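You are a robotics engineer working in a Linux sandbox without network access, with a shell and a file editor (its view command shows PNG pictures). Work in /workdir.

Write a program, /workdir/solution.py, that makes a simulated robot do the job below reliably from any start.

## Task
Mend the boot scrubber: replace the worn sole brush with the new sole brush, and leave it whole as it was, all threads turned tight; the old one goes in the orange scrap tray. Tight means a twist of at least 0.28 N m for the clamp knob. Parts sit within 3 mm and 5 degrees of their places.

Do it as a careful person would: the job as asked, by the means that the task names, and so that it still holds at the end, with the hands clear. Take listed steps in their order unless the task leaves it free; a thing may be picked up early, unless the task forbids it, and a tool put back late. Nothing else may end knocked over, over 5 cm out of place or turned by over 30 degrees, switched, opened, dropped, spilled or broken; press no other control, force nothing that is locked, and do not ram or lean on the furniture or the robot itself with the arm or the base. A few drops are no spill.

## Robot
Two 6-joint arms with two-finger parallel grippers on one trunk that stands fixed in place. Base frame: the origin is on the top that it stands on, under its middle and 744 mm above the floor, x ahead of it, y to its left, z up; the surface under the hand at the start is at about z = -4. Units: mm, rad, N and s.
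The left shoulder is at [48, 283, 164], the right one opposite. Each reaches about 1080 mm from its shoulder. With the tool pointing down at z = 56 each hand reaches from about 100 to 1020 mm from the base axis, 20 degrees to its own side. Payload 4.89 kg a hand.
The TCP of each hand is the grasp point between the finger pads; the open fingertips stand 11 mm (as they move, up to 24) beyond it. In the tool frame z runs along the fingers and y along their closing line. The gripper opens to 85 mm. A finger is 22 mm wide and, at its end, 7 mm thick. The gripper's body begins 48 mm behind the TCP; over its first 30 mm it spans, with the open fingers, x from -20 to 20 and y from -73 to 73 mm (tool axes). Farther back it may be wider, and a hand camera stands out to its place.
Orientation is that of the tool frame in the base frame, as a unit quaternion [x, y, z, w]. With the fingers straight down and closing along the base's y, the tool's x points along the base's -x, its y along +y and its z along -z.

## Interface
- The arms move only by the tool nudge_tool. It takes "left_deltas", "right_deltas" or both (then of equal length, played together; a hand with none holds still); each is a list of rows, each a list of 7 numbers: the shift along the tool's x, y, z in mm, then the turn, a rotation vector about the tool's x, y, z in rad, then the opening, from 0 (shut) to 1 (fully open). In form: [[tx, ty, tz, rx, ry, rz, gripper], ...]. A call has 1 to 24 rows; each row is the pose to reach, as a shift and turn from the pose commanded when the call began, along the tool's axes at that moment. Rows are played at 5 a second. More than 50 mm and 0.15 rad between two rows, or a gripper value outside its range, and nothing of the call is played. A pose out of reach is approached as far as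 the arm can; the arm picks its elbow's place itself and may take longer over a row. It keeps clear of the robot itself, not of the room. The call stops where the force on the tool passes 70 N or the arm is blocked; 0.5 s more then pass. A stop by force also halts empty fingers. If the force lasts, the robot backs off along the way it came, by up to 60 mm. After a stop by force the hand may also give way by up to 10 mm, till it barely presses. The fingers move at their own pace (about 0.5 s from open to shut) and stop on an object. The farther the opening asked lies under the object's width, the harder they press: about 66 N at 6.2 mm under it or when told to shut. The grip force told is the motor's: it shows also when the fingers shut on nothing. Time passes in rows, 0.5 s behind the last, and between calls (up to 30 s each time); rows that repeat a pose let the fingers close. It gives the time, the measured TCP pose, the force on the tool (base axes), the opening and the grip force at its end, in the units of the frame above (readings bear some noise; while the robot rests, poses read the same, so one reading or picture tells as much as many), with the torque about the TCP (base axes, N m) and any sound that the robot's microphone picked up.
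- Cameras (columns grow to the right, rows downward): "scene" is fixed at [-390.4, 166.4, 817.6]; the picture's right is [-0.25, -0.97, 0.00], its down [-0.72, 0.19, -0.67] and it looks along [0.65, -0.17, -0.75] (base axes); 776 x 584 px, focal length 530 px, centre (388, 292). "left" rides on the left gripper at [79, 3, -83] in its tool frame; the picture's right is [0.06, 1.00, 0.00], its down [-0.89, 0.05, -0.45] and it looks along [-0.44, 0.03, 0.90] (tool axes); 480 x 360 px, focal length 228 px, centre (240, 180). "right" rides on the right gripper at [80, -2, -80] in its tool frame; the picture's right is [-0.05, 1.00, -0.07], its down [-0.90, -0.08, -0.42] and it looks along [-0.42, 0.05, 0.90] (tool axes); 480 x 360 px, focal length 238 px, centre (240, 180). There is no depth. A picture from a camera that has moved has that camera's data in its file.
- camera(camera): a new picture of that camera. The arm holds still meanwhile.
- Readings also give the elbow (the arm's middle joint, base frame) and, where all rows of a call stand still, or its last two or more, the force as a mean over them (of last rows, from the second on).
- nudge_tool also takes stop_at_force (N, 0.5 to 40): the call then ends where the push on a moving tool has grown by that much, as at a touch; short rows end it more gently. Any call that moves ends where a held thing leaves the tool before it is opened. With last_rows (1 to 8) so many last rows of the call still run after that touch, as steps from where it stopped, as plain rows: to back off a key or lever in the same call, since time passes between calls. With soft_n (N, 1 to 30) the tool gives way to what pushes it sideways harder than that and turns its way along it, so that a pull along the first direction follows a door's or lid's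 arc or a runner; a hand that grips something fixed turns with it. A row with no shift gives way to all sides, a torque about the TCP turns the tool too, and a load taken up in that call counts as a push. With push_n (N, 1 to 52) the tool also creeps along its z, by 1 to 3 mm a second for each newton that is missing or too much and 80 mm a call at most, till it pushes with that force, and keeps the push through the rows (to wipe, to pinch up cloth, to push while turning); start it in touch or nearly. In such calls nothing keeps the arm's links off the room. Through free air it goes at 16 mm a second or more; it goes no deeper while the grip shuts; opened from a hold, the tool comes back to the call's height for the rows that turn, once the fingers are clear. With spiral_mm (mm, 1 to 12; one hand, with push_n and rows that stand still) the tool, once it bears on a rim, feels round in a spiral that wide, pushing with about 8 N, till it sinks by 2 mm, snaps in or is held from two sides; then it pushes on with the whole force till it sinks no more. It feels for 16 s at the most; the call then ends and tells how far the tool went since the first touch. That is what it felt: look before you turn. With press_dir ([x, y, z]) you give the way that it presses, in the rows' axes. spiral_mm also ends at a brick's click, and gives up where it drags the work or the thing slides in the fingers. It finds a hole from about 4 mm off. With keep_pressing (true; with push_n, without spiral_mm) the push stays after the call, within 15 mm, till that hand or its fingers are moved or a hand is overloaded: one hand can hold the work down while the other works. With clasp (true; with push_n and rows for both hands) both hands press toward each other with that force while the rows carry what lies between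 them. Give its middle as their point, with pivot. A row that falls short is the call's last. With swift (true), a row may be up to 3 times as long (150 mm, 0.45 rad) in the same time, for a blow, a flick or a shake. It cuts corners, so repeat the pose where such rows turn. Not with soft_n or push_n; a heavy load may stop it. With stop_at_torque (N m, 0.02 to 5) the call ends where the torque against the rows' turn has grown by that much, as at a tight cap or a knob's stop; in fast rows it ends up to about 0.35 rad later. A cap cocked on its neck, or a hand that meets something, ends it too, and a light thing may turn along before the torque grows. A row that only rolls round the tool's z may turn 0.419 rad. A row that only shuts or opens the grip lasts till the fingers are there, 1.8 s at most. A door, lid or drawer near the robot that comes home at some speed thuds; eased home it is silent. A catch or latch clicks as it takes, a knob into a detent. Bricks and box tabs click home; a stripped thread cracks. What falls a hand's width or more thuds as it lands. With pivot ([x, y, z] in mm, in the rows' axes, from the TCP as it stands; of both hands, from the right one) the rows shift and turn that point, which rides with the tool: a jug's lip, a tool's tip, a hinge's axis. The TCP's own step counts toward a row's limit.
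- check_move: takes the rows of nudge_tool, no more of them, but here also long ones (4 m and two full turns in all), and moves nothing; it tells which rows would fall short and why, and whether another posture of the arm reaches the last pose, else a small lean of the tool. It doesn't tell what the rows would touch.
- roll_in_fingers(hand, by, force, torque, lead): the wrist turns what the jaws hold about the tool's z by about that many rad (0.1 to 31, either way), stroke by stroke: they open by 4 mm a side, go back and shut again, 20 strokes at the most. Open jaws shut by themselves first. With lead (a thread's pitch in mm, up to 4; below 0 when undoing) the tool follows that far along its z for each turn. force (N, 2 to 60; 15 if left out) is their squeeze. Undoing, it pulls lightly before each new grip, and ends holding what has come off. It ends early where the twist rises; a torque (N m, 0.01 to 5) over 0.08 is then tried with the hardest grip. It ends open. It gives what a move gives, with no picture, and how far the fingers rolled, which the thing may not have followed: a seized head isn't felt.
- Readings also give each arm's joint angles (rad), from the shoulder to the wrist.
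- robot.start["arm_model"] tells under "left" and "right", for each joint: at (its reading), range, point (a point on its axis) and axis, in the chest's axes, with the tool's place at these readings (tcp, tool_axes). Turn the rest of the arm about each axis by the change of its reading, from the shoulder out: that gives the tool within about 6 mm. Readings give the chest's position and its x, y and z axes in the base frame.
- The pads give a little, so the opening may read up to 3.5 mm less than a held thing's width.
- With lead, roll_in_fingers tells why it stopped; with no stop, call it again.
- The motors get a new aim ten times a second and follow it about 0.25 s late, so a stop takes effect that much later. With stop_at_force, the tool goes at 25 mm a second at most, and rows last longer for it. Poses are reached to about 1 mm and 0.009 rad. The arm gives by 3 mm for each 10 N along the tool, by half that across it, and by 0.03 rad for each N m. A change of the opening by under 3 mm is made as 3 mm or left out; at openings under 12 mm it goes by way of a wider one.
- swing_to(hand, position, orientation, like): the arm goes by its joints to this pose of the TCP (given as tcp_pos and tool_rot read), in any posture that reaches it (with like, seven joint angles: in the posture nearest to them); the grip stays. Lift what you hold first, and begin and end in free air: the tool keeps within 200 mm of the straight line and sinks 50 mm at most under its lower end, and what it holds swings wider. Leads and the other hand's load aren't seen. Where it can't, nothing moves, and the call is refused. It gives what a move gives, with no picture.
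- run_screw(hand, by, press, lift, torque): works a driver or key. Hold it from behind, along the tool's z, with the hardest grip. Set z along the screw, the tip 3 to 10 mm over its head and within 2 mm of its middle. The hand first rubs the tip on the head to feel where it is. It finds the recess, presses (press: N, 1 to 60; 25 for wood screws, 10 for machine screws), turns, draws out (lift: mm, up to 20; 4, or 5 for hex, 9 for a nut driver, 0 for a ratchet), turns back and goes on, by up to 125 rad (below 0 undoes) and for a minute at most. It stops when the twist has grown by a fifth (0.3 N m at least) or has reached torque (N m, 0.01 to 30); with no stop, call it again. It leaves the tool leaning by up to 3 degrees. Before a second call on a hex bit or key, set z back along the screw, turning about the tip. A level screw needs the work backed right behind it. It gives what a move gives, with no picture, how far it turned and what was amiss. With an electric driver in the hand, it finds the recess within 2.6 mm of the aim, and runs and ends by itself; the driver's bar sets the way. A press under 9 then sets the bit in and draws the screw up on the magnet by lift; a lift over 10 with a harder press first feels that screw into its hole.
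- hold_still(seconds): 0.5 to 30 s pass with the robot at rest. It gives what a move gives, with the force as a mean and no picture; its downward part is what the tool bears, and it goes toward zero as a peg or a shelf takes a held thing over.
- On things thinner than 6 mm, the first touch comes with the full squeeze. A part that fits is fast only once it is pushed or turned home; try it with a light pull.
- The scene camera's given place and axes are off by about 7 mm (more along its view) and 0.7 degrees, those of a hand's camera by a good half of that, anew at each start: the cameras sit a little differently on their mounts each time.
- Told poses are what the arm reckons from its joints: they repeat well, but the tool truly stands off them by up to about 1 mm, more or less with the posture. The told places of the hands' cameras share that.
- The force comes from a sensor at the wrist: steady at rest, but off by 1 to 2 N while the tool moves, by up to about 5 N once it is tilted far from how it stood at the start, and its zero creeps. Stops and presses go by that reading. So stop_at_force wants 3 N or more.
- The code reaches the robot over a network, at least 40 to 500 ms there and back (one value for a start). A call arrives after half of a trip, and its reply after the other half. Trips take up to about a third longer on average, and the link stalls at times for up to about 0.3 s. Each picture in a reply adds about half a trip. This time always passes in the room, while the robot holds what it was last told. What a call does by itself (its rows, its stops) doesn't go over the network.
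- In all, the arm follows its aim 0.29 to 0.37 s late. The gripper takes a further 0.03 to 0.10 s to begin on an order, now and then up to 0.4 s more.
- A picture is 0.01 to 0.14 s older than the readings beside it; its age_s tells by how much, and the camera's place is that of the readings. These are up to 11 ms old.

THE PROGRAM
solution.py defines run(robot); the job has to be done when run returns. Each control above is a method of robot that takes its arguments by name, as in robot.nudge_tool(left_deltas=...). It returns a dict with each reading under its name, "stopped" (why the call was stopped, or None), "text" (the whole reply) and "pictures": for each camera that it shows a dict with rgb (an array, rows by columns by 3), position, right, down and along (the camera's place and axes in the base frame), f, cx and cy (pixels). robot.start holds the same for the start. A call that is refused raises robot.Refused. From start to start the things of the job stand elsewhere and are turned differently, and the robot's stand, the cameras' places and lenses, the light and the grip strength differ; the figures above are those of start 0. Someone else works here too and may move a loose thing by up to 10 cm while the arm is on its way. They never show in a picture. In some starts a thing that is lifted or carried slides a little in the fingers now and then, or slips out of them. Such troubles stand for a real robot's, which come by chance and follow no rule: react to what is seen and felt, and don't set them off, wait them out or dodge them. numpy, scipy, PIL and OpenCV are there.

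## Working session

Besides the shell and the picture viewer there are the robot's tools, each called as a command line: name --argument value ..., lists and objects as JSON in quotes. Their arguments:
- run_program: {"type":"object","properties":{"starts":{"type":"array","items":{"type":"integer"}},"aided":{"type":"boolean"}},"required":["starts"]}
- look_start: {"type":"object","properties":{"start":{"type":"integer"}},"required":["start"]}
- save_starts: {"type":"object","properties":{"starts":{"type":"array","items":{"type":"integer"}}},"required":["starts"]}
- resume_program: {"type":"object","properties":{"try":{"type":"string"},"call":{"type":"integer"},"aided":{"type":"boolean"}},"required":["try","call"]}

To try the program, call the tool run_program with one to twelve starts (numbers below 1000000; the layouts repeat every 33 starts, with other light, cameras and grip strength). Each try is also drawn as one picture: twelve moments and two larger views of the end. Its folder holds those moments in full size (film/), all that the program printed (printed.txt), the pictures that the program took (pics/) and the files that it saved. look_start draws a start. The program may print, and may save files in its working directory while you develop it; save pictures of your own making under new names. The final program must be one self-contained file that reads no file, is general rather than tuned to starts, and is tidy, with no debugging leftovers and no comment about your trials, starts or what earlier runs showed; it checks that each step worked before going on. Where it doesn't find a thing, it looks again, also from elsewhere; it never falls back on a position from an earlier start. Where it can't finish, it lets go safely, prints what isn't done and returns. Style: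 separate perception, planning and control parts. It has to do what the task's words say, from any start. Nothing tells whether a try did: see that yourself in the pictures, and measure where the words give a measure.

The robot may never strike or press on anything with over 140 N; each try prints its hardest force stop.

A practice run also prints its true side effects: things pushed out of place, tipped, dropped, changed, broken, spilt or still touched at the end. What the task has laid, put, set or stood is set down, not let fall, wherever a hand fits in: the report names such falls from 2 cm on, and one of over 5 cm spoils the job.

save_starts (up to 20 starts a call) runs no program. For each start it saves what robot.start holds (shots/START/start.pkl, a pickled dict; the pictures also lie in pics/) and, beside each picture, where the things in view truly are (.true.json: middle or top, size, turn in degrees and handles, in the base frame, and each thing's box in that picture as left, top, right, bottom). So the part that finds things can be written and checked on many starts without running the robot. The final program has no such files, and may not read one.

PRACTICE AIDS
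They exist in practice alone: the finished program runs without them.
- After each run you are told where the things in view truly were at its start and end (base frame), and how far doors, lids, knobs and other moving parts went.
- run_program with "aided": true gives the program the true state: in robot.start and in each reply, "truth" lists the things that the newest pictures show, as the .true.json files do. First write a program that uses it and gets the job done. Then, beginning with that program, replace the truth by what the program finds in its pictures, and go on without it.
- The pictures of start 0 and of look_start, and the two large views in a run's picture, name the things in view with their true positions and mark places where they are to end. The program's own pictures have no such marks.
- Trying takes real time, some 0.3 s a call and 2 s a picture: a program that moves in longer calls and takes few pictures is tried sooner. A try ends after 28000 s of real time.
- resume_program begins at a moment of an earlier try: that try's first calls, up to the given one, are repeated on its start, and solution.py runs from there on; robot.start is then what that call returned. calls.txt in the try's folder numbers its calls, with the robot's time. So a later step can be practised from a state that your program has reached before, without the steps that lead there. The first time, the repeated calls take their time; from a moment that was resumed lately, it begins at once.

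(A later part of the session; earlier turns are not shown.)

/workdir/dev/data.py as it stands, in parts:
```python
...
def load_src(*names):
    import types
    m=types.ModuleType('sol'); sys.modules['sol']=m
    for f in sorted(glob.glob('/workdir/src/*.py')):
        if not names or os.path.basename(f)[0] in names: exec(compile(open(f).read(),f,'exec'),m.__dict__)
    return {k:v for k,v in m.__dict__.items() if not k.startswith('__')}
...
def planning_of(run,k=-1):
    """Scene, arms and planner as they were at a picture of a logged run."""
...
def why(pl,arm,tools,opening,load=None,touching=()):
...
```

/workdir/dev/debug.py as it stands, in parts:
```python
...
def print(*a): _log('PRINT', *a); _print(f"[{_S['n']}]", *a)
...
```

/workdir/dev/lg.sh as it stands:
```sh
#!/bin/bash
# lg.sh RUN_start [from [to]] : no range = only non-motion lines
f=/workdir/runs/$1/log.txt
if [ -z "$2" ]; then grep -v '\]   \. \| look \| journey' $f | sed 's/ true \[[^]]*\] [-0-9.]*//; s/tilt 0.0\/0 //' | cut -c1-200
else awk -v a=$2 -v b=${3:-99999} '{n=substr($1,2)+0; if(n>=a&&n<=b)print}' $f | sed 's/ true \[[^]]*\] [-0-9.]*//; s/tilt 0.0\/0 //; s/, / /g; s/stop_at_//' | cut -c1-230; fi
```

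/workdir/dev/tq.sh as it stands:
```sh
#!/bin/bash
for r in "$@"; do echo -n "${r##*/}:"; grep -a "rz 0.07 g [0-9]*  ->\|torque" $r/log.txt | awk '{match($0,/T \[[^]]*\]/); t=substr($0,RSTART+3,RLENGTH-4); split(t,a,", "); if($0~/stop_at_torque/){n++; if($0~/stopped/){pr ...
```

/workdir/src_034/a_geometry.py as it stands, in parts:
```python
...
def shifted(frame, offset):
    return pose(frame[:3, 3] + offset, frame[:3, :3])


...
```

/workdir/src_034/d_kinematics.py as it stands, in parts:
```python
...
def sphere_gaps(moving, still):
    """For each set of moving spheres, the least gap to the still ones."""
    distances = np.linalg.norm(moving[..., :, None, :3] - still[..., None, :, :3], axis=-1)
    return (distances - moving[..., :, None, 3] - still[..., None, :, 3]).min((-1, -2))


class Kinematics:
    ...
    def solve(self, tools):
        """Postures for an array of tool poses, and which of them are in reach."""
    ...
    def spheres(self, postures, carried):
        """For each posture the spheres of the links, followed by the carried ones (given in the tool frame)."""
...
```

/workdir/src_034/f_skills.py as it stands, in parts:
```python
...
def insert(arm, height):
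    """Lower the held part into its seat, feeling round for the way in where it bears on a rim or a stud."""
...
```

```bash
cd /workdir && dev/lg.sh 034_start30 236 262 | cut -c1-260 | tail -50; tail -8 runs/034_start30/calls.txt | cut -c1-900; dev/tq.sh runs/034_*
```

```text
[238 552s]  journey left [-23.3 187.9 205.5] [[1] [1] [2 21 2]] 0.0s
[239 553s]   . r 1 [ 0.6 -0.   0.2] rz -0.01 g 59  -> [354.3 -359.8 400.1] F [-0.5 0.5 0.2] T [-0.08 -0.08 -0.01] w 58.8 0.1 
[240 555s]   . l 4 [24.3 -4.8 39.5] rz 0.50 g 85  -> [-23.4 188.5 206.0] F [0.1 0.2 0.5] T [-0.03 0.06 -0.01] w 85.2 0.2 
[241 555s] look left
[241 555s]  journey left [ 24.6 160.4 205.5] [[1] [1] [2 59 2]] 0.0s
[242 560s]   . l 21 [-38.2  -1.4   7.3] rz 2.30 g 85  -> [9.4 167.8 203.7] F [-1.0 0.5 0.4] T [-0.11 -0.13 -0.03] w 85.2 0.0 
[243 563s]   . l 8 [11.2 11.8 -2.6] rz 0.88 g 85  -> [24.8 160.7 205.5] F [-0.7 -0.8 1.2] T [0.07 -0.11 -0.03] w 85.2 0.1 
[244 563s] look left
[244 563s]  journey left [  1.7 202.3 205.5] [[1] [1] [2 39 2]] 0.0s
[245 568s]   . l 19 [-40.8 -24.1   6.2] rz -2.06 g 85  -> [1.8 202.0 205.5] F [-0.5 -1.3 0.7] T [0.17 -0.06 0.0] w 85.2 0.1 
[246 568s] look left
[246 568s] identify True 3  side brush err [ 0.2 -0.1 -1.3] yaw -73.5 tilt 90.1/90 sup 0.90 228 3.7s
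[246 568s] PLAN side brush None 0.0s
[246 568s] PLAN side brush ('left' array([ 45.5 -58.4  46.2]) 'cost 404' 'to' array([324.9 428.4  -2.3])) 0.7s
[246 568s] DETOUR side brush left 19 0.8s
[246 568s]  journey left [-58.3 272.  179.7] [[1] [1] [2 51 2]] 0.0s
[247 576s]   . l 13 [ 71.  -62.1  15.3] rz 1.51 g 85  -> [-59.2 271.6 179.9] F [0.4 0.3 -0.1] T [-0.04 0.08 -0.01] w 85.2 0.0 
[248 576s] look left
[248 576s] track True side brush err [ 0.1 -0.9 -1.3] yaw -73.6 tilt 90.1/90 sup 0.90 68
[249 578s]   . l 3 [-21.3   0.2  83.7] rz 0.00 g 45  -> [-57.6 271.7 93.8] F [-0.7 1.4 -0.6] T [-0.2 -0.1 -0.06] w 45.2 0.0 
[250 579s]   . l 1 [-0.8  0.5  0.1] rz 0.00 g 45  -> [-58.8 271.3 93.5] F [-0.8 0.3 0.0] T [-0.05 -0.07 0.0] w 45.2 0.0 
[251 582s]   . l 8 [-9.8 -0.  37.5] rz 0.00 g 45 {'force': 7} -> [-58.6 271.6 54.8] F [-0.2 0.9 -0.7] T [-0.14 -0.03 -0.02] w 45.2 0.0 
[252 582s] look left
[252 582s] track True side brush err [-0.  -0.5 -1.3] yaw -73.3 tilt 90.1/90 sup 0.90 91
[253 584s]   . l 2 [0. 0. 0.] rz 0.00 g 0  -> [-58.7 271.6 54.8] F [-0.34 0.8 -0.04] T [-0.07 0.07 -0.06] w 34.3 31.3 
[254 589s]   . l 21 [ 25.9   0.1 -99.1] rz 0.00 g 0 {'force': 30.5} -> [-59.0 271.6 157.1] F [0.0 0.5 -3.7] T [-0.07 0.17 -0.04] w 34.3 31.5 
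[255 590s]   . l 1 [  5.7   0.  -21.8] rz 0.00 g 0  -> [-59.2 271.9 179.7] F [-0.5 0.8 -4.3] T [-0.11 0.07 -0.05] w 34.3 31.5 
[256 590s] look left
[256 590s] held side brush err [-0.8  1.  -0.5] yaw 6.6 tilt 90.0/90 
[256 590s]  journey left [266.6 400.9 181.6] [[1] [1] [2 101 2]] 0.2s
[257 594s]   . l 11 [ 319.1 -118.3   81.3] rz 0.35 g 0  -> [265.7 401.0 182.3] F [0.0 2.1 -5.9] T [0.25 0.09 -0.15] w 34.3 31.7 
[258 594s] look left
[258 594s] held side brush err [0.1 1.1 0.3] yaw 0.1 tilt 19.6/20 
[259 595s]   . l 3 [-6.1 76.1 26.4] rz 0.00 g 0  -> [266.1 400.6 169.5] F [1.5 1.5 -5.8] T [0.25 0.16 0.09] w 34.3 32.0  left hand out of reach approached as far as the arm can: row 1 (row 1: the arm would meet the robot's body; s
[259 595s] PRINT Trying again: the left arm did not get where it was sent.
[260 599s]   . l 17 [  7.  -75.3 -26. ] rz -0.00 g 0 {'force': 30} -> [266.5 399.9 249.9] F [0.8 2.5 -6.3] T [0.25 0.12 -0.07] w 34.3 31.9 
[260 599s] PRINT Trying again: the side brush cannot be put down with this grip.
[260 599s] PRINT Trying again: the side brush cannot be put down with this grip.
[260 599s] PRINT Trying again: the side brush cannot be put down with this grip.
[260 599s] PRINT Trying again: the side brush cannot be put down with this grip.
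[260 599s] PRINT Trying again: the side brush cannot be put down with this grip.
[260 599s] PRINT Trying again: the side brush cannot be put down with this grip.
[260 599s] PRINT Trying again: the side brush cannot be put down with this grip.
[260 599s] PRINT Stopped because the side brush could not be moved to its place. Not done: put the scrubber together and tighten the knobs.
[260 599s] PRINT While letting go: the side brush cannot be put down with this grip.
[260 599s] PRINT While letting go: the side brush cannot be put down with this grip.
[261 605s]   . l 21 [-9.2 98.4 33.9] rz -0.00 g 0 {'force': 8.5} -> [266.0 400.0 169.2] F [1.0 2.5 -5.5] T [0.16 0.15 -0.02] w 34.3 31.8  left hand out of reach approached as far as the arm can: row 17 (row 17: the arm would meet 
[261 605s] PRINT While letting go: the left arm did not get where it was sent.
[262 606s]   . l 21 [-9.1 97.8 33.7] rz -0.00 g 0 {'force': 8.5} -> [266.0 400.0 169.2] F [1.3 2.9 -5.9] T [0.19 0.15 0.01] w 34.3 31.4  left hand out of reach approached as far as the arm can: row 1 (row 1: the arm would meet the
[262 606s] PRINT While letting go: the left arm did not get where it was sent.
255 590.2 s nudge_tool
256 590.3 s camera
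257 593.8 s nudge_tool
258 593.9 s camera
259 595.1 s nudge_tool
260 599.3 s nudge_tool
261 604.6 s nudge_tool
262 605.6 s nudge_tool
034_start23: |9 S-0.24: 0.15 0.38 0.31 0.4 0.58 0.14 |9 S-0.3: 0.36 0.31 0.54 0.37 0.3 0.78 0.13 0.8 0.02 |9 S-0.2: 0.15 0.3 0.42 0.43 0.59 0.66
034_start24: |8 S-0.03: 0.08 0.07 0.11 0.25 0.31 0.34 0.17 0.25 0.14 0.09 0.27 0.42 0.33 0.25 0.1 0.41 0.49 0.55 0.51 0.52 0.42 0.3 0.11 0.47 0.77 0.68 |8 S-0.25: 0.34 0.41 0.46 0.47 0.39 0.36 0.32 0.23 0.16 0.11 0.38 0.44 0.27 0.12 -0.17 0.07 0.47 0.68 0.47 0.5 0.37 0.21 0.32 0.71 0.67
034_start30:
034_start31: |8 S-0.32: 0.32 0.46 0.54 0.59 0.65 |8 S-0.35: 0.32 0.53 0.46 0.06 0.44 0.67 0.75
034_start32: |8 S-0.1: 0.12 0.2 0.27 0.34 0.37 0.42 0.46 0.4 0.29 0.35 0.25 0.18 -0.17 0.52 0.6 0.73 |8 S-0.09: 0.17 0.22 0.29 0.34 0.41 0.41 0.36 0.34 0.3 0.2 0.11 0.16 0.48 0.57 0.65
034_start34: |7 S-0.2: 0.2 0.33 0.27 0.38 0.47 0.55 0.62 0.67 |7 S-0.17: 0.34 0.24 0.5 0.41 0.29 0.47 0.58 0.66
034_start36: |9 S-0.28: 0.31 0.13 0.51 0.58 0.64 |9 S-0.14: 0.25 0.08 0.17 0.47 0.33 0.48 0.4 0.41 0.41 0.65 0.73
034_start39: |8 S-0.21: 0.32 0.3 0.41 0.44 0.52 0.67 0.79 |8 S-0.29: 0.38 0.35 0.41 0.67 0.62
```

```bash
cd /workdir && cat src/d_kinematics.py src/d_planner.py
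```

```text
# =============================================================================
# Planning
# =============================================================================

def hand_spheres(opening):
    """The gripper and its camera as spheres (x, y, z, radius) in the tool frame."""
    tip, half = fingertip_reach(opening), opening / 2
    finger = [(x, half + 3.8, tip - 4, 3.9) for x in (-7, 7)]
    finger += [(x, half + 6.7, tip - back, 6.7) for x in (-4.5, 4.5) for back in (13, 24, 35)]
    finger += [(x, half + 8, tip - 47, 10) for x in (-10, 10)]
    finger += [(0, half + 23, tip - 54, 13), (0, 0.6 * half + 36, -54, 14), (0, 0.25 * half + 47, -72, 18),
               (0, 0.4 * half + 16, -62, 20)]
    body = [(0, 0, -75, 24), (0, 0, -100, 40), (0, 0, -130, 42), (55, 0, -115, 20), (84, -9, -92, 24), (84, 9, -92, 24)]
    return np.concatenate([finger, np.multiply(finger, (1, -1, 1, 1)), body])


def lowest_point(tool, opening):
    spheres = hand_spheres(opening)
    return (apply(tool, spheres[:, :3])[:, 2] - spheres[:, 3]).min()


def sphere_gaps(moving, still):
    """For each set of moving spheres, the least gap to the still ones."""
    distances = np.linalg.norm(moving[..., :, None, :3] - still[..., None, :, :3], axis=-1)
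    return (distances - moving[..., :, None, 3] - still[..., None, :, 3]).min((-1, -2))


class Kinematics:
    """One arm in its elbow-up posture.

    A posture is (heading, shoulder, elbow, wrist slope, lean, roll).  Between
    two postures with the tool upright, a straight line keeps it upright.
    """
    LIMIT_MARGIN = 0.11
    # Where the spheres of each piece end in the list of an arm's spheres.
    COLUMN, SHOULDER, UPPER_ARM, ELBOW, FOREARM, LINKS = 3, 6, 15, 18, 31, 38

    def __init__(self, model, chest):
        points = np.array(model["point"], float) + chest
        across = np.array(model["axis"][1], float)

        def in_plane(vector):
            return float(np.linalg.norm(vector - across * (vector @ across)))

        self.base = points[0]
        self.sign = np.sign(self.base[1])
        self.upper = in_plane(points[3] - points[1])
        self.fore = in_plane(points[4] - points[3])
        self.offset = abs((points[5] - points[0]) @ across)
        self.wrist = abs((points[6] - points[5]) @ np.array(model["axis"][5]))
        self.hand = abs((np.array(model["tcp"]) + chest - points[5]) @ np.array(model["axis"][6]))
        self.limits = np.array(model["range"], float)[[0, 1, 3, 4, 6]] + [self.LIMIT_MARGIN, -self.LIMIT_MARGIN]

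    def _axes(self, heading):
        zero = np.zeros_like(heading)
        return (np.stack([np.cos(heading), np.sin(heading), zero], -1),
                self.sign * np.stack([np.sin(heading), -np.cos(heading), zero], -1))

    def solve(self, tools):
        """Postures for an array of tool poses, and which of them are in reach."""
        tools = np.asarray(tools).reshape(-1, 4, 4)
        along = tools[:, :3, 2]
        centre = tools[:, :3, 3] - self.hand * along - self.base
        radius = np.maximum(np.hypot(centre[:, 0], centre[:, 1]), 1e-6)
        heading = wrapped(np.arctan2(centre[:, 1], centre[:, 0])
                          + self.sign * np.arcsin(np.minimum(self.offset / radius, 1)))
        ahead, inward = self._axes(heading)
        slope = np.arctan2((along * ahead).sum(1), -along[:, 2])
        lean = np.arcsin(np.clip((along * inward).sum(1), -1, 1))
        out = (centre * ahead).sum(1) - self.wrist * np.cos(slope)
        up = centre[:, 2] - self.wrist * np.sin(slope)
        cosine = (out ** 2 + up ** 2 - self.upper ** 2 - self.fore ** 2) / (2 * self.upper * self.fore)
        elbow = np.arccos(np.clip(cosine, -1, 1))
        shoulder = np.arctan2(out, up) - np.arctan2(self.fore * np.sin(elbow), self.upper + self.fore * np.cos(elbow))
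        link = ahead * np.cos(slope)[:, None] + Z * np.sin(slope)[:, None]
        roll = np.arctan2((link * tools[:, :3, 1]).sum(1), -(link * tools[:, :3, 0]).sum(1))
        joints = np.stack([heading, shoulder, elbow, shoulder + elbow + slope, roll], -1)
        reached = ((joints >= self.limits[:, 0]) & (joints <= self.limits[:, 1])).all(1)
        reached &= (radius > self.offset + 20) & (np.abs(lean) < 1.2) & (elbow > 0.3)
        return np.stack([heading, shoulder, elbow, slope, lean, roll], -1), reached

    def _chain(self, postures):
        heading, shoulder, elbow, slope, lean, roll = (a[:, None] for a in np.reshape(postures, (-1, 6)).T)
        ahead, inward = self._axes(heading[:, 0])
        knee = self.base + self.upper * (ahead * np.sin(shoulder) + Z * np.cos(shoulder))
        wrist = knee + self.fore * (ahead * np.sin(shoulder + elbow) + Z * np.cos(shoulder + elbow))
        link = ahead * np.cos(slope) + Z * np.sin(slope)
        centre = wrist + self.offset * inward + self.wrist * link
        along = (ahead * np.sin(slope) - Z * np.cos(slope)) * np.cos(lean) + inward * np.sin(lean)
        x_axis = -link * np.cos(roll) - np.cross(along, link) * np.sin(roll)
        tools = np.tile(np.eye(4), (len(ahead), 1, 1))
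        tools[:, :3] = np.stack([x_axis, np.cross(along, x_axis), along, centre + self.hand * along], -1)
        return inward, knee, wrist, centre, tools

    def tools(self, postures):
        return self._chain(postures)[-1]

    def swing(self, first, second, drawn_in):
        """Tool poses between two, with all joints moving at once or else with the base turning while the arm is drawn in."""
        ends = self.solve([first, second])[0]
        via = ends.mean(0)
        if drawn_in:
            near, far = np.argsort([np.linalg.norm(tool[:2, 3] - self.base[:2]) for tool in (first, second)])
            via = np.append(ends[far, 0], ends[near, 1:])
        postures = [ends[0]]
        for goal in (via, ends[1]):
            length = np.abs(goal - postures[-1]) @ [700, 500, 400, 300, 300, 150]
            postures += list(np.linspace(postures[-1], goal, int(length / 18) + 2)[1:])
        return list(self.tools(postures))

    @classmethod
    def with_berth(cls, spheres):
        """An arm's spheres with the extra room that the other arm has to leave round its upper arm and elbow."""
        index = np.arange(spheres.shape[-2])
        return spheres + np.outer((index >= cls.SHOULDER) & (index < cls.ELBOW), (0, 0, 0, 28))

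    def spheres(self, postures, carried):
        """For each posture the spheres of the links, followed by the carried ones (given in the tool frame)."""
        inward, knee, wrist, centre, tools = self._chain(postures)
        base, along = self.base + 0 * knee, tools[:, :3, 2]
        links = [(base - 130 * Z, base, 3, 72), (base + 50 * inward, base + 155 * inward, 3, 64),
                 (base + 138 * inward, knee + 138 * inward, 9, 54), (knee + 25 * inward, knee + 150 * inward, 3, 62),
                 (knee + 7 * inward, wrist + 7 * inward, 10, 43), (wrist - 13 * inward, wrist + 90 * inward, 3, 45),
                 (wrist + self.offset * inward, centre, 3, 47), (centre - 20 * along, centre + 85 * along, 4, 43)]
        balls = [np.concatenate([start + (end - start) * t, np.full((len(knee), 1), radius)], 1)
                 for start, end, count, radius in links for t in np.linspace(0, 1, count)]
        centres = np.einsum("pij,nj->pni", tools[:, :3, :3], carried[:, :3]) + tools[:, None, :3, 3]
        return np.hstack([np.stack(balls, 1), np.dstack([centres, np.tile(carried[:, 3], (len(tools), 1))])])



@dataclass
class Handling:
    """How a kind of part is moved.

    It is approached from the hover height, sinks by the depth from the rim or
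    stud top into its seat, and may seem to stop short of that by the slack.
    """
    weight: float
    hover: float
    depth: float
    slack: float


HANDLING = {
    "knob": Handling(0.5, 50, STUD_TOP - KNOB_SEAT - THREAD_LENGTH, 5),
    "side brush": Handling(5.5, 125, STUD_TOP - BLOCK_SEAT, 7),
    "frame": Handling(3.5, 135, STUD_TOP - FRAME_SEAT, 14),
    "worn brush": Handling(2.5, 100, FRAME_SEAT - POCKET_FLOOR, 4),
    "new brush": Handling(2.5, 100, FRAME_SEAT - POCKET_FLOOR, 4),
}


@dataclass
class Grip:
    """A way to hold a thing: the tool's pose in the thing's frame, the width between the pads, and how awkward it is."""
    tool: np.ndarray
    width: float
    cost: float

    @property
    def opening(self):
        return min(self.width + 13, FULL_OPENING)

    @property
    def release(self):
        return min(self.width + 7, FULL_OPENING)

    def fits(self, width):
        return max(self.width - 6, 0.8) < width < self.width + 5


def grips_of(thing):
    """The ways to take an upright part from above."""
    scale = thing.scale

    def grip(x, y, tips, width, yaw, pitch, cost):
        rotation = pointing_down(yaw, pitch)
        lowest = np.array([x, y, tips + 11 * abs(np.sin(pitch))])
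        return Grip(pose(lowest - rotation[:, 2] * fingertip_reach(width), rotation), width, cost)

    if thing.kind == "knob":
        return [grip(0, 0, 6 * scale, 39 * scale, yaw, 0, 0) for yaw in np.arange(12) * np.pi / 6]
    if thing.kind == "side brush":
        return [grip(0, 0, 63 * scale + 3, 38 * scale, yaw, pitch, 400 * abs(pitch))
                for yaw in (-np.pi / 2, np.pi / 2) for pitch in (0, 0.25, -0.25)]
    if thing.kind == "frame":
        return [grip(x * scale, -68.5 * scale, 9 * scale, 3 * scale, yaw, pitch, 3 * abs(x) + 400 * abs(pitch))
                for x in (0, -16, 16, -32, 32, -48, 48) for yaw in (0, np.pi) for pitch in (0, 0.3, -0.3)]
    return [grip(x, 0, 2.5, 52 * scale, yaw, pitch, 5 * abs(x) + 400 * abs(pitch - 0.25))
            for x in (0, -20, 20) for yaw in (0, np.pi) for pitch in (0.25, 0, 0.5, -0.25)]


# The slabs of each part that the pads can pinch, each with the index of the axis across which.
SOLE_SLABS = [(box("wood", 70, 26, (0, 14)), 1), (box("wood", 40, 19, (0, 39)), 2)]
SLABS = {
    "worn brush": SOLE_SLABS,
    "new brush": SOLE_SLABS,
    "frame": [(SHAPES["frame"][0], 1)],
    "side brush": [(box("wood", 19, 55, (62, 80)), 0), (box("wood", 19, 55, (0, 30)), 0),
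                   (SHAPES["side brush"][0], 2), (SHAPES["side brush"][1], 2)],
    "knob": [(box("grey", 4, 19.5, (9, 24)).placed(flat_pose(0, 0, 0, yaw)), 1) for yaw in np.arange(6) * np.pi / 6],
}


def any_grips(thing):
    """The ways to pinch a part from any side but below, for when it lies awkwardly."""
    pad = grid(np.arange(-10, 11, 2), np.arange(-33, 0, 2), 0).reshape(-1, 3)[:, [0, 2, 1]]
    middle, upward, foot, grips = thing.at(np.eye(4)).middle, thing.frame[2, :3], thing.bottom, {}
    for (slab, axis), angle, sign in itertools.product(SLABS[thing.kind], np.arange(24) * np.pi / 12, (1, -1)):
        slab = slab.placed(np.eye(4), thing.scale)
        across, first, second = np.roll(np.eye(3), -axis, 0)
        along, width = np.cos(angle) * first + np.sin(angle) * second, 2 * slab.half[axis]
        axes = np.column_stack([np.cross(sign * across, along), sign * across, along])
        lean = np.arccos(np.clip(-upward @ slab.frame[:3, :3] @ along, -1, 1))
        if lean > 1.2 or width > FULL_OPENING - 6:
            continue
        for u, v in itertools.product(np.linspace(-1, 1, 5), repeat=2):
            tool = slab.frame @ pose((u * first + v * second) * slab.half + (5 - fingertip_reach(width)) * along, axes)
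            tool = shifted(tool, max(0, foot + 2 - lowest_point(thing.frame @ tool, width)) * upward)
            contact = apply(tool, pad + fingertip_reach(width) * Z)
            contact = contact[slab.distance(contact) < 0]
            if len(contact) > 14:
                lever = np.abs(np.cross(contact.mean(0) - middle, [Z, upward]) @ tool[:3, 1]).max()
                cost = 5 * lever + 300 * lean + 5000 / len(contact) + 10 * max(0, width - 60)
                grips[tuple(tool.round(1).flat)] = Grip(tool, width, cost)
    return list(grips.values())


def way_out(tool, laden=False):
    """The way in which a hand leaves a grip, with or without the part: steeply, or along the fingers if they lean far."""
    if tool[2, 2] > -0.85:
        return -tool[:3, 2]
    return Z if laden else unit(Z - tool[2, 1] * tool[:3, 1])


def thinned(options, count):
    """The first few options and ever fewer of the later ones."""
    return [options[k - 1] for k in np.unique(np.geomspace(1, len(options) + 1, count).astype(int))[:-1]]


@dataclass
class Transfer:
    """A plan to move a part: which arm takes it how, and to which of the targets it goes."""
    arm: object
    grip: Grip
    target: np.ndarray
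    targets: list


class Planner:
    """Finds grips, places and routes that keep the arms clear of the scene and of each other."""
    TRAVEL_GAP, TRAVEL_HEIGHT = 14.0, 95.0

    def __init__(self, scene, arms):
        self.scene, self.arms, self.booked, self.missed = scene, arms, {}, []
        self.resting = {arm: self.reachable_rests(arm) for arm in arms}

    def rival(self, arm):
        return next(other for other in self.arms if other is not arm)

    def clearance(self, arm, tools, opening, load=None, touching=(), rival=None):
        """The least free gap at each tool pose.  The load (a thing in the tool frame) may meet the touching things."""
        kinematics, ground = arm.kinematics, self.scene.ground
        balls, reached = arm.spheres(tools, opening, load)
        bare = kinematics.LINKS + len(hand_spheres(opening))
        if rival is None:
            rival = self.rival(arm).body()[:kinematics.COLUMN]
        gaps = [np.where(reached, np.inf, -np.inf),
                sphere_gaps(kinematics.with_berth(balls[:, :bare]), kinematics.with_berth(rival)) - 25,
                sphere_gaps(balls[:, kinematics.FOREARM:bare], balls[:, :kinematics.UPPER_ARM]) - 28,
                sphere_gaps(balls[:, kinematics.LINKS:bare], balls[:, :kinematics.FOREARM]) - 10]
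        for body in (rival, balls[:, :kinematics.FOREARM]) if load else ():
            margins = np.outer(np.arange(body.shape[-2]) >= kinematics.COLUMN, (0, 0, 0, 22))
            gaps.append(sphere_gaps(balls[:, bare:], body + margins))
        gaps += [np.linalg.norm((np.array(tools) - tool) * (60, 60, 60, 1), axis=(1, 2)) - 20 for tool in arm.refused]
        balls[:, :kinematics.LINKS, 3] += 10
        balls = balls[:, kinematics.COLUMN:]
        bare -= kinematics.COLUMN
        gaps.append((ground.wall - 10 - balls[..., :3] @ ground.backward - balls[..., 3]).min(1))
        gaps.append((balls[..., 2] - balls[..., 3] - ground.height)[:, :bare if touching else None].min(1))
        for thing in self.scene.things:
            gaps.append(thing.gaps(balls[:, :bare] if thing in touching else balls).min(1))
        return np.min(gaps, 0)

    def reserved(self, arm, tool, above, load):
        """The room that an arm needs to come down on a pose from the one above and, up at the knobs, to roll there."""
        rolls = np.arange(6) * np.pi / 3 if tool[2, 3] > self.scene.ground.height + KNOB_SEAT else [0]
        tools = [above] + [tool @ flat_pose(0, 0, 0, roll) for roll in rolls]
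        bodies = *arm.spheres(tools[:2], FULL_OPENING, load)[0], *arm.spheres(tools[1:], FULL_OPENING)[0]
        return np.concatenate([Kinematics.with_berth(body) for body in bodies])

    def can_dip(self, arm, start, part, grip, touching, laden):
        """Whether the hand can get to its grip on the part and away again, laden one way and empty the other."""
        tool, load, rises = part.frame @ grip.tool, part.at(inverse(grip.tool)), np.linspace(0, HANDLING[part.kind].hover, 9)
        full, empty = ([shifted(tool, rise * way) for rise in rises] for way in (Z if laden else way_out(tool, True), way_out(tool)))
        opening = grip.release if laden else grip.opening
        with self.scene.without([part]):
            if self.clearance(arm, full, grip.width, load, [part, *touching]).min() < 0.5:
                return False
        return bool(self.clearance(arm, empty, opening).min() > 0.5
                    and any(self.rests(self.rival(arm), self.reserved(arm, tool, full[-1], load)))
                    and self.route(arm, start, (full if laden else empty)[-1], opening, load if laden else None, None))

    def effort(self, arm, tool):
        """How unwelcome a pose is: far off, near the wrist's limit or the upper arm, or like a grip that has missed."""
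        roll = arm.kinematics.solve(tool)[0][0, 5]
        balls = arm.spheres(tool, FULL_OPENING)[0][0]
        squeeze = sphere_gaps(balls[Kinematics.LINKS:], balls[:Kinematics.UPPER_ARM])
        return (0.5 * np.linalg.norm(tool[:2, 3] - arm.kinematics.base[:2]) + 20 * abs(roll) + 300 * max(0, abs(roll) - 2.5)
                + 3 * max(0, 70 - squeeze) + 250 * sum(coincide(tool, other, 20) for other in self.missed))

    def pickups(self, arm, part, grips):
        """Of these grips, some with which the arm can lift the part where it is, the best first."""
        hull = np.pad(part.hull_points(), ((0, 0), (0, 1)))
        touching = [thing for thing in self.scene.things if thing.gaps(hull).min() < 8 or {part, thing} <= {*self.scene.assembly}]
        free = []
        for opening in {grip.opening for grip in grips}:
            some = [grip for grip in grips if grip.opening == opening]
            free += itertools.compress(some, self.clearance(arm, [part.frame @ grip.tool for grip in some], opening) > 0.5)
        free.sort(key=lambda grip: grip.cost + self.effort(arm, part.frame @ grip.tool))
        return (grip for grip in thinned(free, 60) if self.can_dip(arm, arm.aim, part, grip, touching, laden=False))

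    def delivery(self, arm, start, part, grip, targets, touching):
        """The first of the targets to which the arm can bring the part with this grip."""
        with self.scene.without([part]):
            free = self.clearance(arm, [target @ grip.tool for target in targets], grip.release) > 0.5
            return next((target for target in itertools.compress(targets, free)
                         if self.can_dip(arm, start, part.at(target), grip, touching, laden=True)), None)

    def transfer(self, part, targets, touching=(), grips=None):
        """The easiest way to move the part to one of the targets; None if there is none."""
        options = []
        for arm in self.arms if targets else ():
            for grip in self.pickups(arm, part, grips_of(part) if grips is None else grips):
                tool = part.frame @ grip.tool
                start = shifted(tool, HANDLING[part.kind].hover * way_out(tool, laden=True))
                target = self.delivery(arm, start, part, grip, targets, touching)
                if target is not None:
                    cost = grip.cost + sum(self.effort(arm, frame @ grip.tool) for frame in (part.frame, target))
                    options.append((cost + gap_between(part.frame, target)[0], Transfer(arm, grip, target, targets)))
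                    break
        return min(options, key=lambda option: option[0])[1] if options else None

    def parking(self, part, near, tip=0 * Z):
        """Poses on the bare table with room around them, the best first."""
        ground = self.scene.ground
        taken = self.scene.besides(part) + [other.at(frame) for other, frame in self.booked.items() if other is not part]
        spaces = ground.room(~ground.footprints(taken)), ground.room(ground.top)
        spots = ground.points[::5, ::5][ground.bare[::5, ::5]]
        options = []
        for yaw in np.arange(12) * np.pi / 6:
            laid = part.laid(np.zeros(3), turn(yaw * Z) @ turn(tip))
            cells = ground.cells(spots[:, None] + laid.points(30))
            bare, (apart, inland) = ground.bare[cells].mean(1), (space[cells].min(1) for space in spaces)
            costs = np.linalg.norm(spots - near, axis=1) + 9 * np.maximum(80 - apart, 0) + 4 * np.maximum(70 - inland, 0)
            costs += 25 * gap_between(laid.frame, part.frame)[1] + 1500 * (1 - bare) + np.maximum(200 - spots[:, 0], 0)
            options += [(costs[k], shifted(laid.frame, spots[k])) for k in np.flatnonzero((apart > 12) & (bare > 0.6) & (inland > 15))]
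        return [frame for _, frame in thinned(sorted(options, key=lambda option: option[0]), 150)]

    def book_parking(self, parts):
        """Keep room for a stack of parts, given from the bottom up, so that the upper ones leave some for the lower."""
        for index, part in enumerate(parts):
            with self.scene.without(parts[index + 1:]):
                plan = self.transfer(part, self.parking(part, part.frame[:3, 3]))
            if plan:
                self.booked[part] = plan.target

    def stopovers(self, part, targets, touching):
        """Some upright poses on the table from which the part could be moved on to a target."""
        with self.scene.without([part]):
            return [frame for frame in self.parking(part, part.frame[:3, 3]) if self.transfer(part.at(frame), targets, touching)]

    def detour(self, part, targets, touching):
        """A move with any grip to a stopover; failing that, one that leaves the part as nearly upright as can be."""
        grips, tilt, upward = any_grips(part), tilt_of(part.frame), part.frame[2, :3]
        axis = unit(np.cross(upward, Z)) if tilt < 2.8 else np.eye(3)[SHAPES[part.kind][0].half.argmax()]
        for left in np.arange(0, max(tilt - 0.8, 0.1), 0.17):
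            laid = part.laid(np.zeros(3), turn(left * axis)).frame
            usable = [grip for grip in grips if (laid @ grip.tool)[2, 2] < -0.3 and lowest_point(laid @ grip.tool, grip.width) > 0.5]
            if usable:
                places = self.parking(part, part.frame[:3, 3], left * axis) if tilt > 0.3 else self.stopovers(part, targets, touching)
                plan = self.transfer(part, places, grips=usable)
                if plan:
                    return plan
        return None

    def roll_range(self, arm, centre, opening):
        """The widest range of yaws through which the upright hand can roll about a point."""
        yaws = yaw_of(arm.kinematics.tools(arm.kinematics.solve(pose(centre, pointing_down(0)))[0] * [1, 1, 1, 1, 1, 0])[0])
        yaws = yaws + np.pi + np.arange(-28, 29) / 10
        with self.scene.without(self.scene.assembly):
            free = self.clearance(arm, [pose(centre, pointing_down(yaw)) for yaw in yaws], opening) > 6
        room = ndimage.distance_transform_edt(np.pad(free, 1))[1:-1]
        half = (room.max() - 1) / 10
        return yaws[room.argmax()] - half, yaws[room.argmax()] + half

    def ascent(self, arm, tool, height, opening, load, rival):
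        """Poses from this one straight up to the height, or as far as the arm gets freely."""
        tools = [tool] + straight_line(tool, shifted(tool, max(height - tool[2, 3], 0) * Z), 15)
        gaps = self.clearance(arm, tools, opening, load, rival=rival)
        free = np.append(gaps >= min(self.TRAVEL_GAP, gaps[0] - 2), False)
        return tools[:free.argmin()]

    def route(self, arm, start, goal, opening, load, rival):
        """Legs of tool poses to the goal: up, round by the joints, and down.  None if there is no free way."""
        if coincide(start, goal):
            return [[goal]]
        hang = max(end[2, 3] - arm.spheres(end, opening, load)[0][0, Kinematics.LINKS:, 2].min() for end in (start, goal))
        lowest = self.scene.ground.height + hang + self.TRAVEL_HEIGHT * (gap_between(start, goal)[0] > 30)
        widest, best = 0.0, None
        for drawn_in, rise in itertools.product((False, True), (0, 50, 100, 160, 230, 310)):
            up, down = (self.ascent(arm, end, lowest + rise, opening, load, rival) for end in (start, goal))
            swing = arm.kinematics.swing(up[-1], down[-1], drawn_in)
            gaps = self.clearance(arm, swing, opening, load, rival=rival)
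            if gaps.min() > widest:
                widest, best = gaps.min(), [up, swing, down[::-1]]
            if best and gaps.min() >= min(self.TRAVEL_GAP, gaps[0] - 1, gaps[-1] - 1):
                break
        return best

    def reachable_rests(self, arm):
        """Poses high up round an arm's base to which it can swing."""
        base, sign = arm.kinematics.base, arm.kinematics.sign
        rests = [pose(np.append(base[:2], height) + turn(bearing * Z) @ (reach * X), pointing_down(bearing - sign * np.pi / 4))
                 for height, reach in ((400, 300), (600, 330)) for bearing in sign * np.array([-0.2, 0.3, 0.8, 1.3, 1.8, -0.6, -1.0, 2.3, -1.4])]
        return [rest for rest in rests if self.clearance(arm, [rest], FULL_OPENING).min() > self.TRAVEL_GAP
                and self.route(arm, arm.aim, rest, FULL_OPENING, None, None)]

    def rests(self, arm, reserved):
        """Poses in which an arm can wait clear of the reserved spheres, each with the arm's own spheres."""
        for rest in sorted(self.resting[arm], key=lambda rest: not coincide(arm.aim, rest)):
            body = arm.spheres(rest, arm.opening, arm.load)[0][0]
            if sphere_gaps(Kinematics.with_berth(body)[Kinematics.COLUMN:], reserved) > 30:
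                yield rest, body

    def journey(self, arm, goal, opening, reserved):
        """Three routes: this arm steps back if it must, the other one leaves the reserved spheres, this one goes to the goal."""
        other = self.rival(arm)
        for start, body in itertools.chain([(arm.aim, arm.body())], itertools.islice(self.rests(arm, other.body()), 3)):
            back = self.route(arm, arm.aim, start, opening, arm.load, other.body())
            for rest, waiting in itertools.islice(self.rests(other, reserved), 6 if back else 0):
                aside = self.route(other, other.aim, rest, other.opening, other.load, body)
                onward = aside and self.route(arm, start, goal, opening, arm.load, waiting)
                if onward:
                    return back, aside, onward
        return None

    def viewpoints(self, arms, target, distance, yaws=np.arange(8) * np.pi / 4, pitches=(0.2, 0.55, -0.1)):
        """Arms and tool poses from which a hand camera sees the surroundings of a point, the best first."""
        around = target + 8 * Z + grid((-60, 0, 60), (-60, 0, 60), 0).reshape(-1, 3)
        solids = [solid for thing in self.scene.things for solid in thing.solids()]
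        options = []
        for arm, yaw, pitch, scale in itertools.product(arms, yaws, pitches, (1, 1.3)):
            rotation = pointing_down(yaw, pitch)
            eye = target - rotation @ unit(np.array([-0.3, 0, 0.95])) * distance * scale
            tool = pose(eye - rotation @ (80, 0, -81), rotation)
            if self.clearance(arm, [tool], FULL_OPENING).min() > self.TRAVEL_GAP:
                rays, reach = unit(around - eye), np.linalg.norm(around - eye, axis=1)
                own = arm.spheres(tool, FULL_OPENING)[0][0, :Kinematics.FOREARM]
                hidden = blocked(eye, rays, own, reach) | (cast(solids, eye, rays)[0] < reach - 60)
                cost = 1500 * hidden.mean() + 300 * (scale + abs(pitch - pitches[0])) + self.effort(arm, tool)
                options.append((cost, arm, tool, np.column_stack([np.linspace(eye, target, 8), np.linspace(0, 30, 8)])))
        return [option[1:] for option in sorted(options, key=lambda option: option[0])]
```

```bash
cd /workdir && ls runs/034_start30/film | tail -5; grep -a "^\[259" runs/034_start30/log.txt | cut -c1-600; cat > /tmp/t.py <<'E'
import sys; sys.path.insert(0,'/workdir/dev')
from data import *
globals().update(load_src()); import sol
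np.set_printoptions(precision=2,suppress=True)
sc,arms,pl=planning_of('034_start30',-1)
a=arms[0]; T=a.aim; print(T)
for dz in (0,-13,-40,-80,-125):
    t=shifted(T,dz*Z); p,r=a.kinematics.solve(t); print(dz,p,r,why(pl,a,[t],34))
    b=a.spheres(t,34)[0][0]; K=Kinematics
    print('  own',sphere_gaps(b[K.FOREARM:],b[:K.UPPER_ARM]),sphere_gaps(b[K.LINKS:],b[:K.FOREARM]),sphere_gaps(b[K.ELBOW+5:],b[:K.SHOULDER]), 'elbow',b[K.UPPER_ARM],'wrist',b[K.FOREARM-3:K.FOREARM+3,:3].round().tolist())
E
python3 /tmp/t.py
```

```text
07_270s.png
08_318s.png
09_415s.png
10_490s.png
11_606s.png
[259 595s]   . l 3 [-6.1 76.1 26.4] rz 0.00 g 0  -> [266.1, 400.6, 169.5] F [1.5, 1.5, -5.8] T [0.25, 0.16, 0.09] w 34.3 32.0  left hand out of reach, approached as far as the arm can: row 1 (row 1: the arm would meet the robot's body; short by 15.0 mm and 0.0 rad)
[259 595s] PRINT Trying again: the left arm did not get where it was sent.
[[  0.97  -0.     0.26 265.7 ]
 [ -0.24  -0.34   0.91 401.  ]
 [  0.09  -0.94  -0.32 182.3 ]
 [  0.     0.     0.     1.  ]]
0 [[-0.53 -0.34  2.59 -0.63 -1.16  2.38]] [ True] {}
  own 105.0584755307105 13.849286683160344 105.0584755307105 elbow [-75.54 470.5  564.46  62.  ] wrist [[208.0, 348.0, 320.0], [182.0, 304.0, 320.0], [156.0, 259.0, 320.0], [134.0, 222.0, 320.0], [169.0, 201.0, 290.0], [203.0, 181.0, 261.0]]
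-13 [[-0.53 -0.3   2.61 -0.63 -1.16  2.38]] [ True] {}
  own 99.2835723392985 13.849286683160415 101.0720115159074 elbow [-62.25 462.71 569.61  62.  ] wrist [[208.0, 348.0, 307.0], [182.0, 304.0, 307.0], [156.0, 259.0, 307.0], [134.0, 222.0, 307.0], [169.0, 201.0, 277.0], [203.0, 181.0, 248.0]]
-40 [[-0.53 -0.21  2.65 -0.63 -1.16  2.38]] [ True] {}
  own 85.59556422430035 13.849286683160386 84.40420362235977 elbow [-29.2  443.34 579.66  62.  ] wrist [[208.0, 348.0, 280.0], [182.0, 304.0, 280.0], [156.0, 259.0, 280.0], [134.0, 222.0, 280.0], [169.0, 201.0, 250.0], [203.0, 181.0, 221.0]]
-80 [[-0.53 -0.04  2.7  -0.63 -1.16  2.38]] [ True] {}
  own 66.62913318976433 13.849286683160372 64.34361476152426 elbow [ 34.39 406.07 588.74  62.  ] wrist [[208.0, 348.0, 240.0], [182.0, 304.0, 240.0], [156.0, 259.0, 240.0], [134.0, 222.0, 240.0], [169.0, 201.0, 210.0], [203.0, 181.0, 181.0]]
-125 [[-0.53  0.21  2.74 -0.63 -1.16  2.38]] [ True] {}
  own 53.55816288031957 13.849286683160386 50.54877398849473 elbow [123.68 353.74 579.67  62.  ] wrist [[208.0, 348.0, 195.0], [182.0, 304.0, 195.0], [156.0, 259.0, 195.0], [134.0, 222.0, 195.0], [169.0, 201.0, 165.0], [203.0, 181.0, 136.0]]
```

View /workdir/runs/034_start30/film.png

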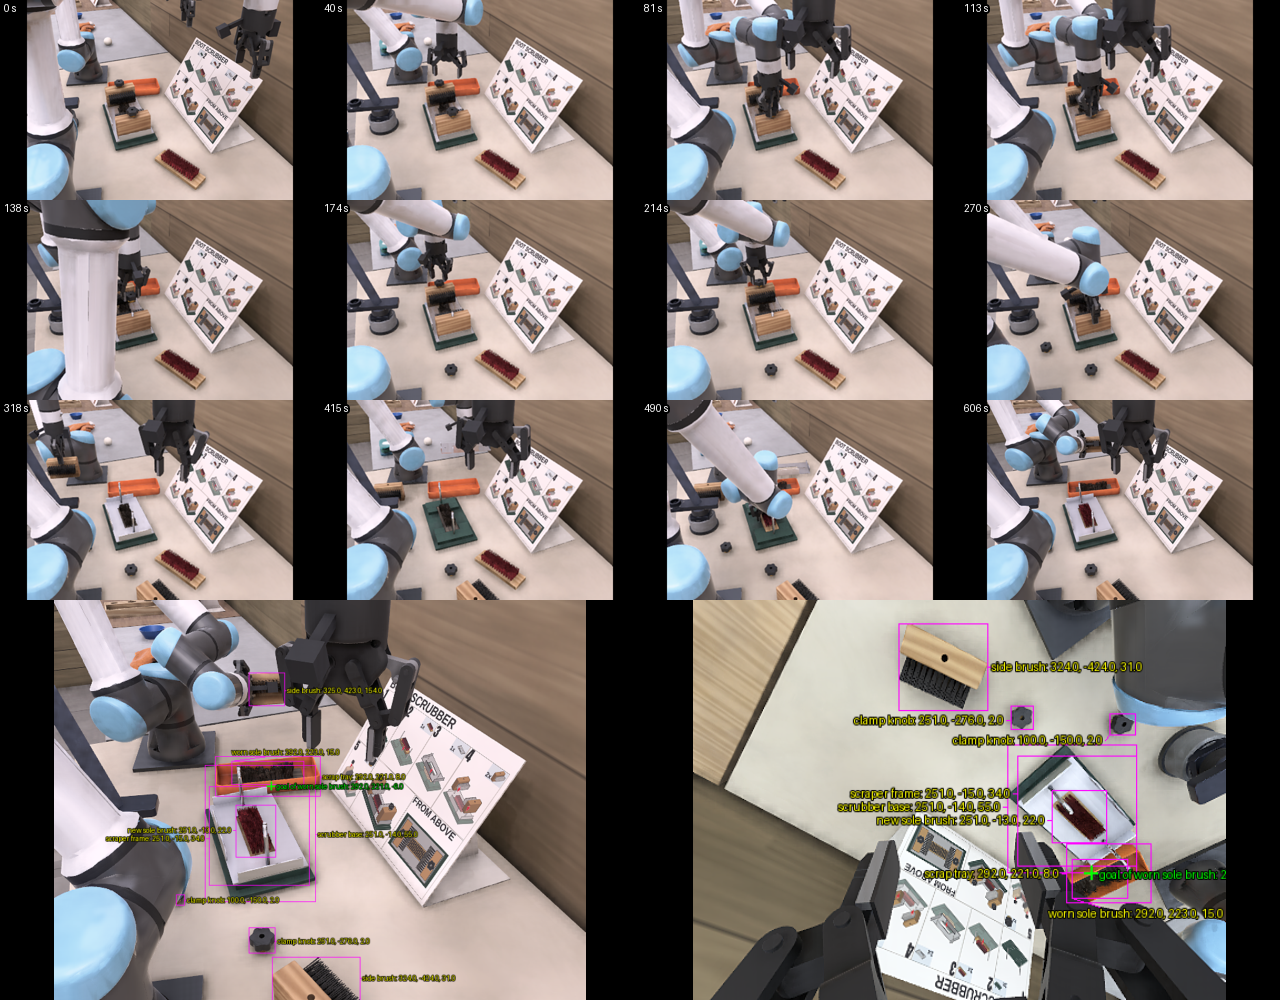

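```bash
cd /workdir && ls dev; cat dev/build.py; grep -rah "robot's body" runs/*/log.txt runs/*/printed.txt 2>/dev/null | cut -c1-250 | head
```

```text
build.py
calib.py
chat.py
crop.py
data.py
debug.py
e1.py
e2.py
e3.py
e4.py
e5.py
e6.py
e7.py
ed.py
forces.py
lc.sh
lg.sh
lib0.py
list.py
mont.py
moved.py
ov.py
sim.py
smoke.py
t1.py
t10.py
t11.py
t12.py
t13.py
t14.py
t15.py
t16.py
t17.py
t18.py
t19.py
t2.py
t20.py
t21.py
t22.py
t23.py
t24.py
t25.py
t26.py
t27.py
t28.py
t3.py
t4.py
t5.py
t6.py
t7.py
t8.py
t9.py
t_col.py
t_col2.py
t_kin.py
t_start.py
tq.sh
x_probe.py
x_survey.py
x_torque.py
"""python3 dev/build.py [final] [extra files]: join src/*.py into solution.py (with the logging unless 'final')."""
import glob, sys
text=''.join(open(f).read() for f in sorted(glob.glob('/workdir/src/*.py')))
if 'final' not in sys.argv: text+=open('/workdir/dev/debug.py').read()+''.join(open(f).read() for f in sys.argv[1:])
compile(text,'solution.py','exec'); open('/workdir/solution.py','w').write(text); print(text.count('\n'),'lines')
[50 147s]   . r 10 [ 0.8 -0.  18. ] rz 0.00 g 0 {'stop_at_force': 3.5} -> [270.6, -574.7, 23.9] F [-0.5, 0.0, 1.3] T [-0.03, -0.06, 0.0] w 38.7 37.8 stopped in row 8 (right hand): the force on t right hand out of reach, approached as far as the arm c
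[227 622s]   . r 4 [ -3.4  -1.7 104.3] rz 0.01 g 51  -> [123.5, -242.4, 122.1] F [0.2, -0.2, 0.4] T [0.03, 0.06, 0.01] w 51.3 0.1  right hand out of reach, approached as far as the arm can: row 4 (row 4: the arm would meet the robot's body; short by 
[259 595s]   . l 3 [-6.1 76.1 26.4] rz 0.00 g 0  -> [266.1, 400.6, 169.5] F [1.5, 1.5, -5.8] T [0.25, 0.16, 0.09] w 34.3 32.0  left hand out of reach, approached as far as the arm can: row 1 (row 1: the arm would meet the robot's body; short by 15.0 
[261 605s]   . l 21 [-9.2 98.4 33.9] rz -0.00 g 0 {'stop_at_force': 8.5} -> [266.0, 400.0, 169.2] F [1.0, 2.5, -5.5] T [0.16, 0.15, -0.02] w 34.3 31.8  left hand out of reach, approached as far as the arm can: row 17 (row 17: the arm would meet the r
[262 606s]   . l 21 [-9.1 97.8 33.7] rz -0.00 g 0 {'stop_at_force': 8.5} -> [266.0, 400.0, 169.2] F [1.3, 2.9, -5.9] T [0.19, 0.15, 0.01] w 34.3 31.4  left hand out of reach, approached as far as the arm can: row 1 (row 1: the arm would meet the robo
CHECK [200, -420, 190] {'stopped': None, 'text': "right hand would fall short: row 1 (row 1: the arm would meet the robot's body; short by 87.0 mm and 0.96 rad; no clear posture reaches the last pose from here; it does with the tool turned by [-0.244
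CHECK [0, 0, 190] {'stopped': None, 'text': "right hand would fall short: row 1 (row 1: the arm would meet the robot's body; short by 42.0 mm and 0.384 rad; no clear posture reaches the last pose from here)", 'right hand would fall short': "row 1 (ro
```

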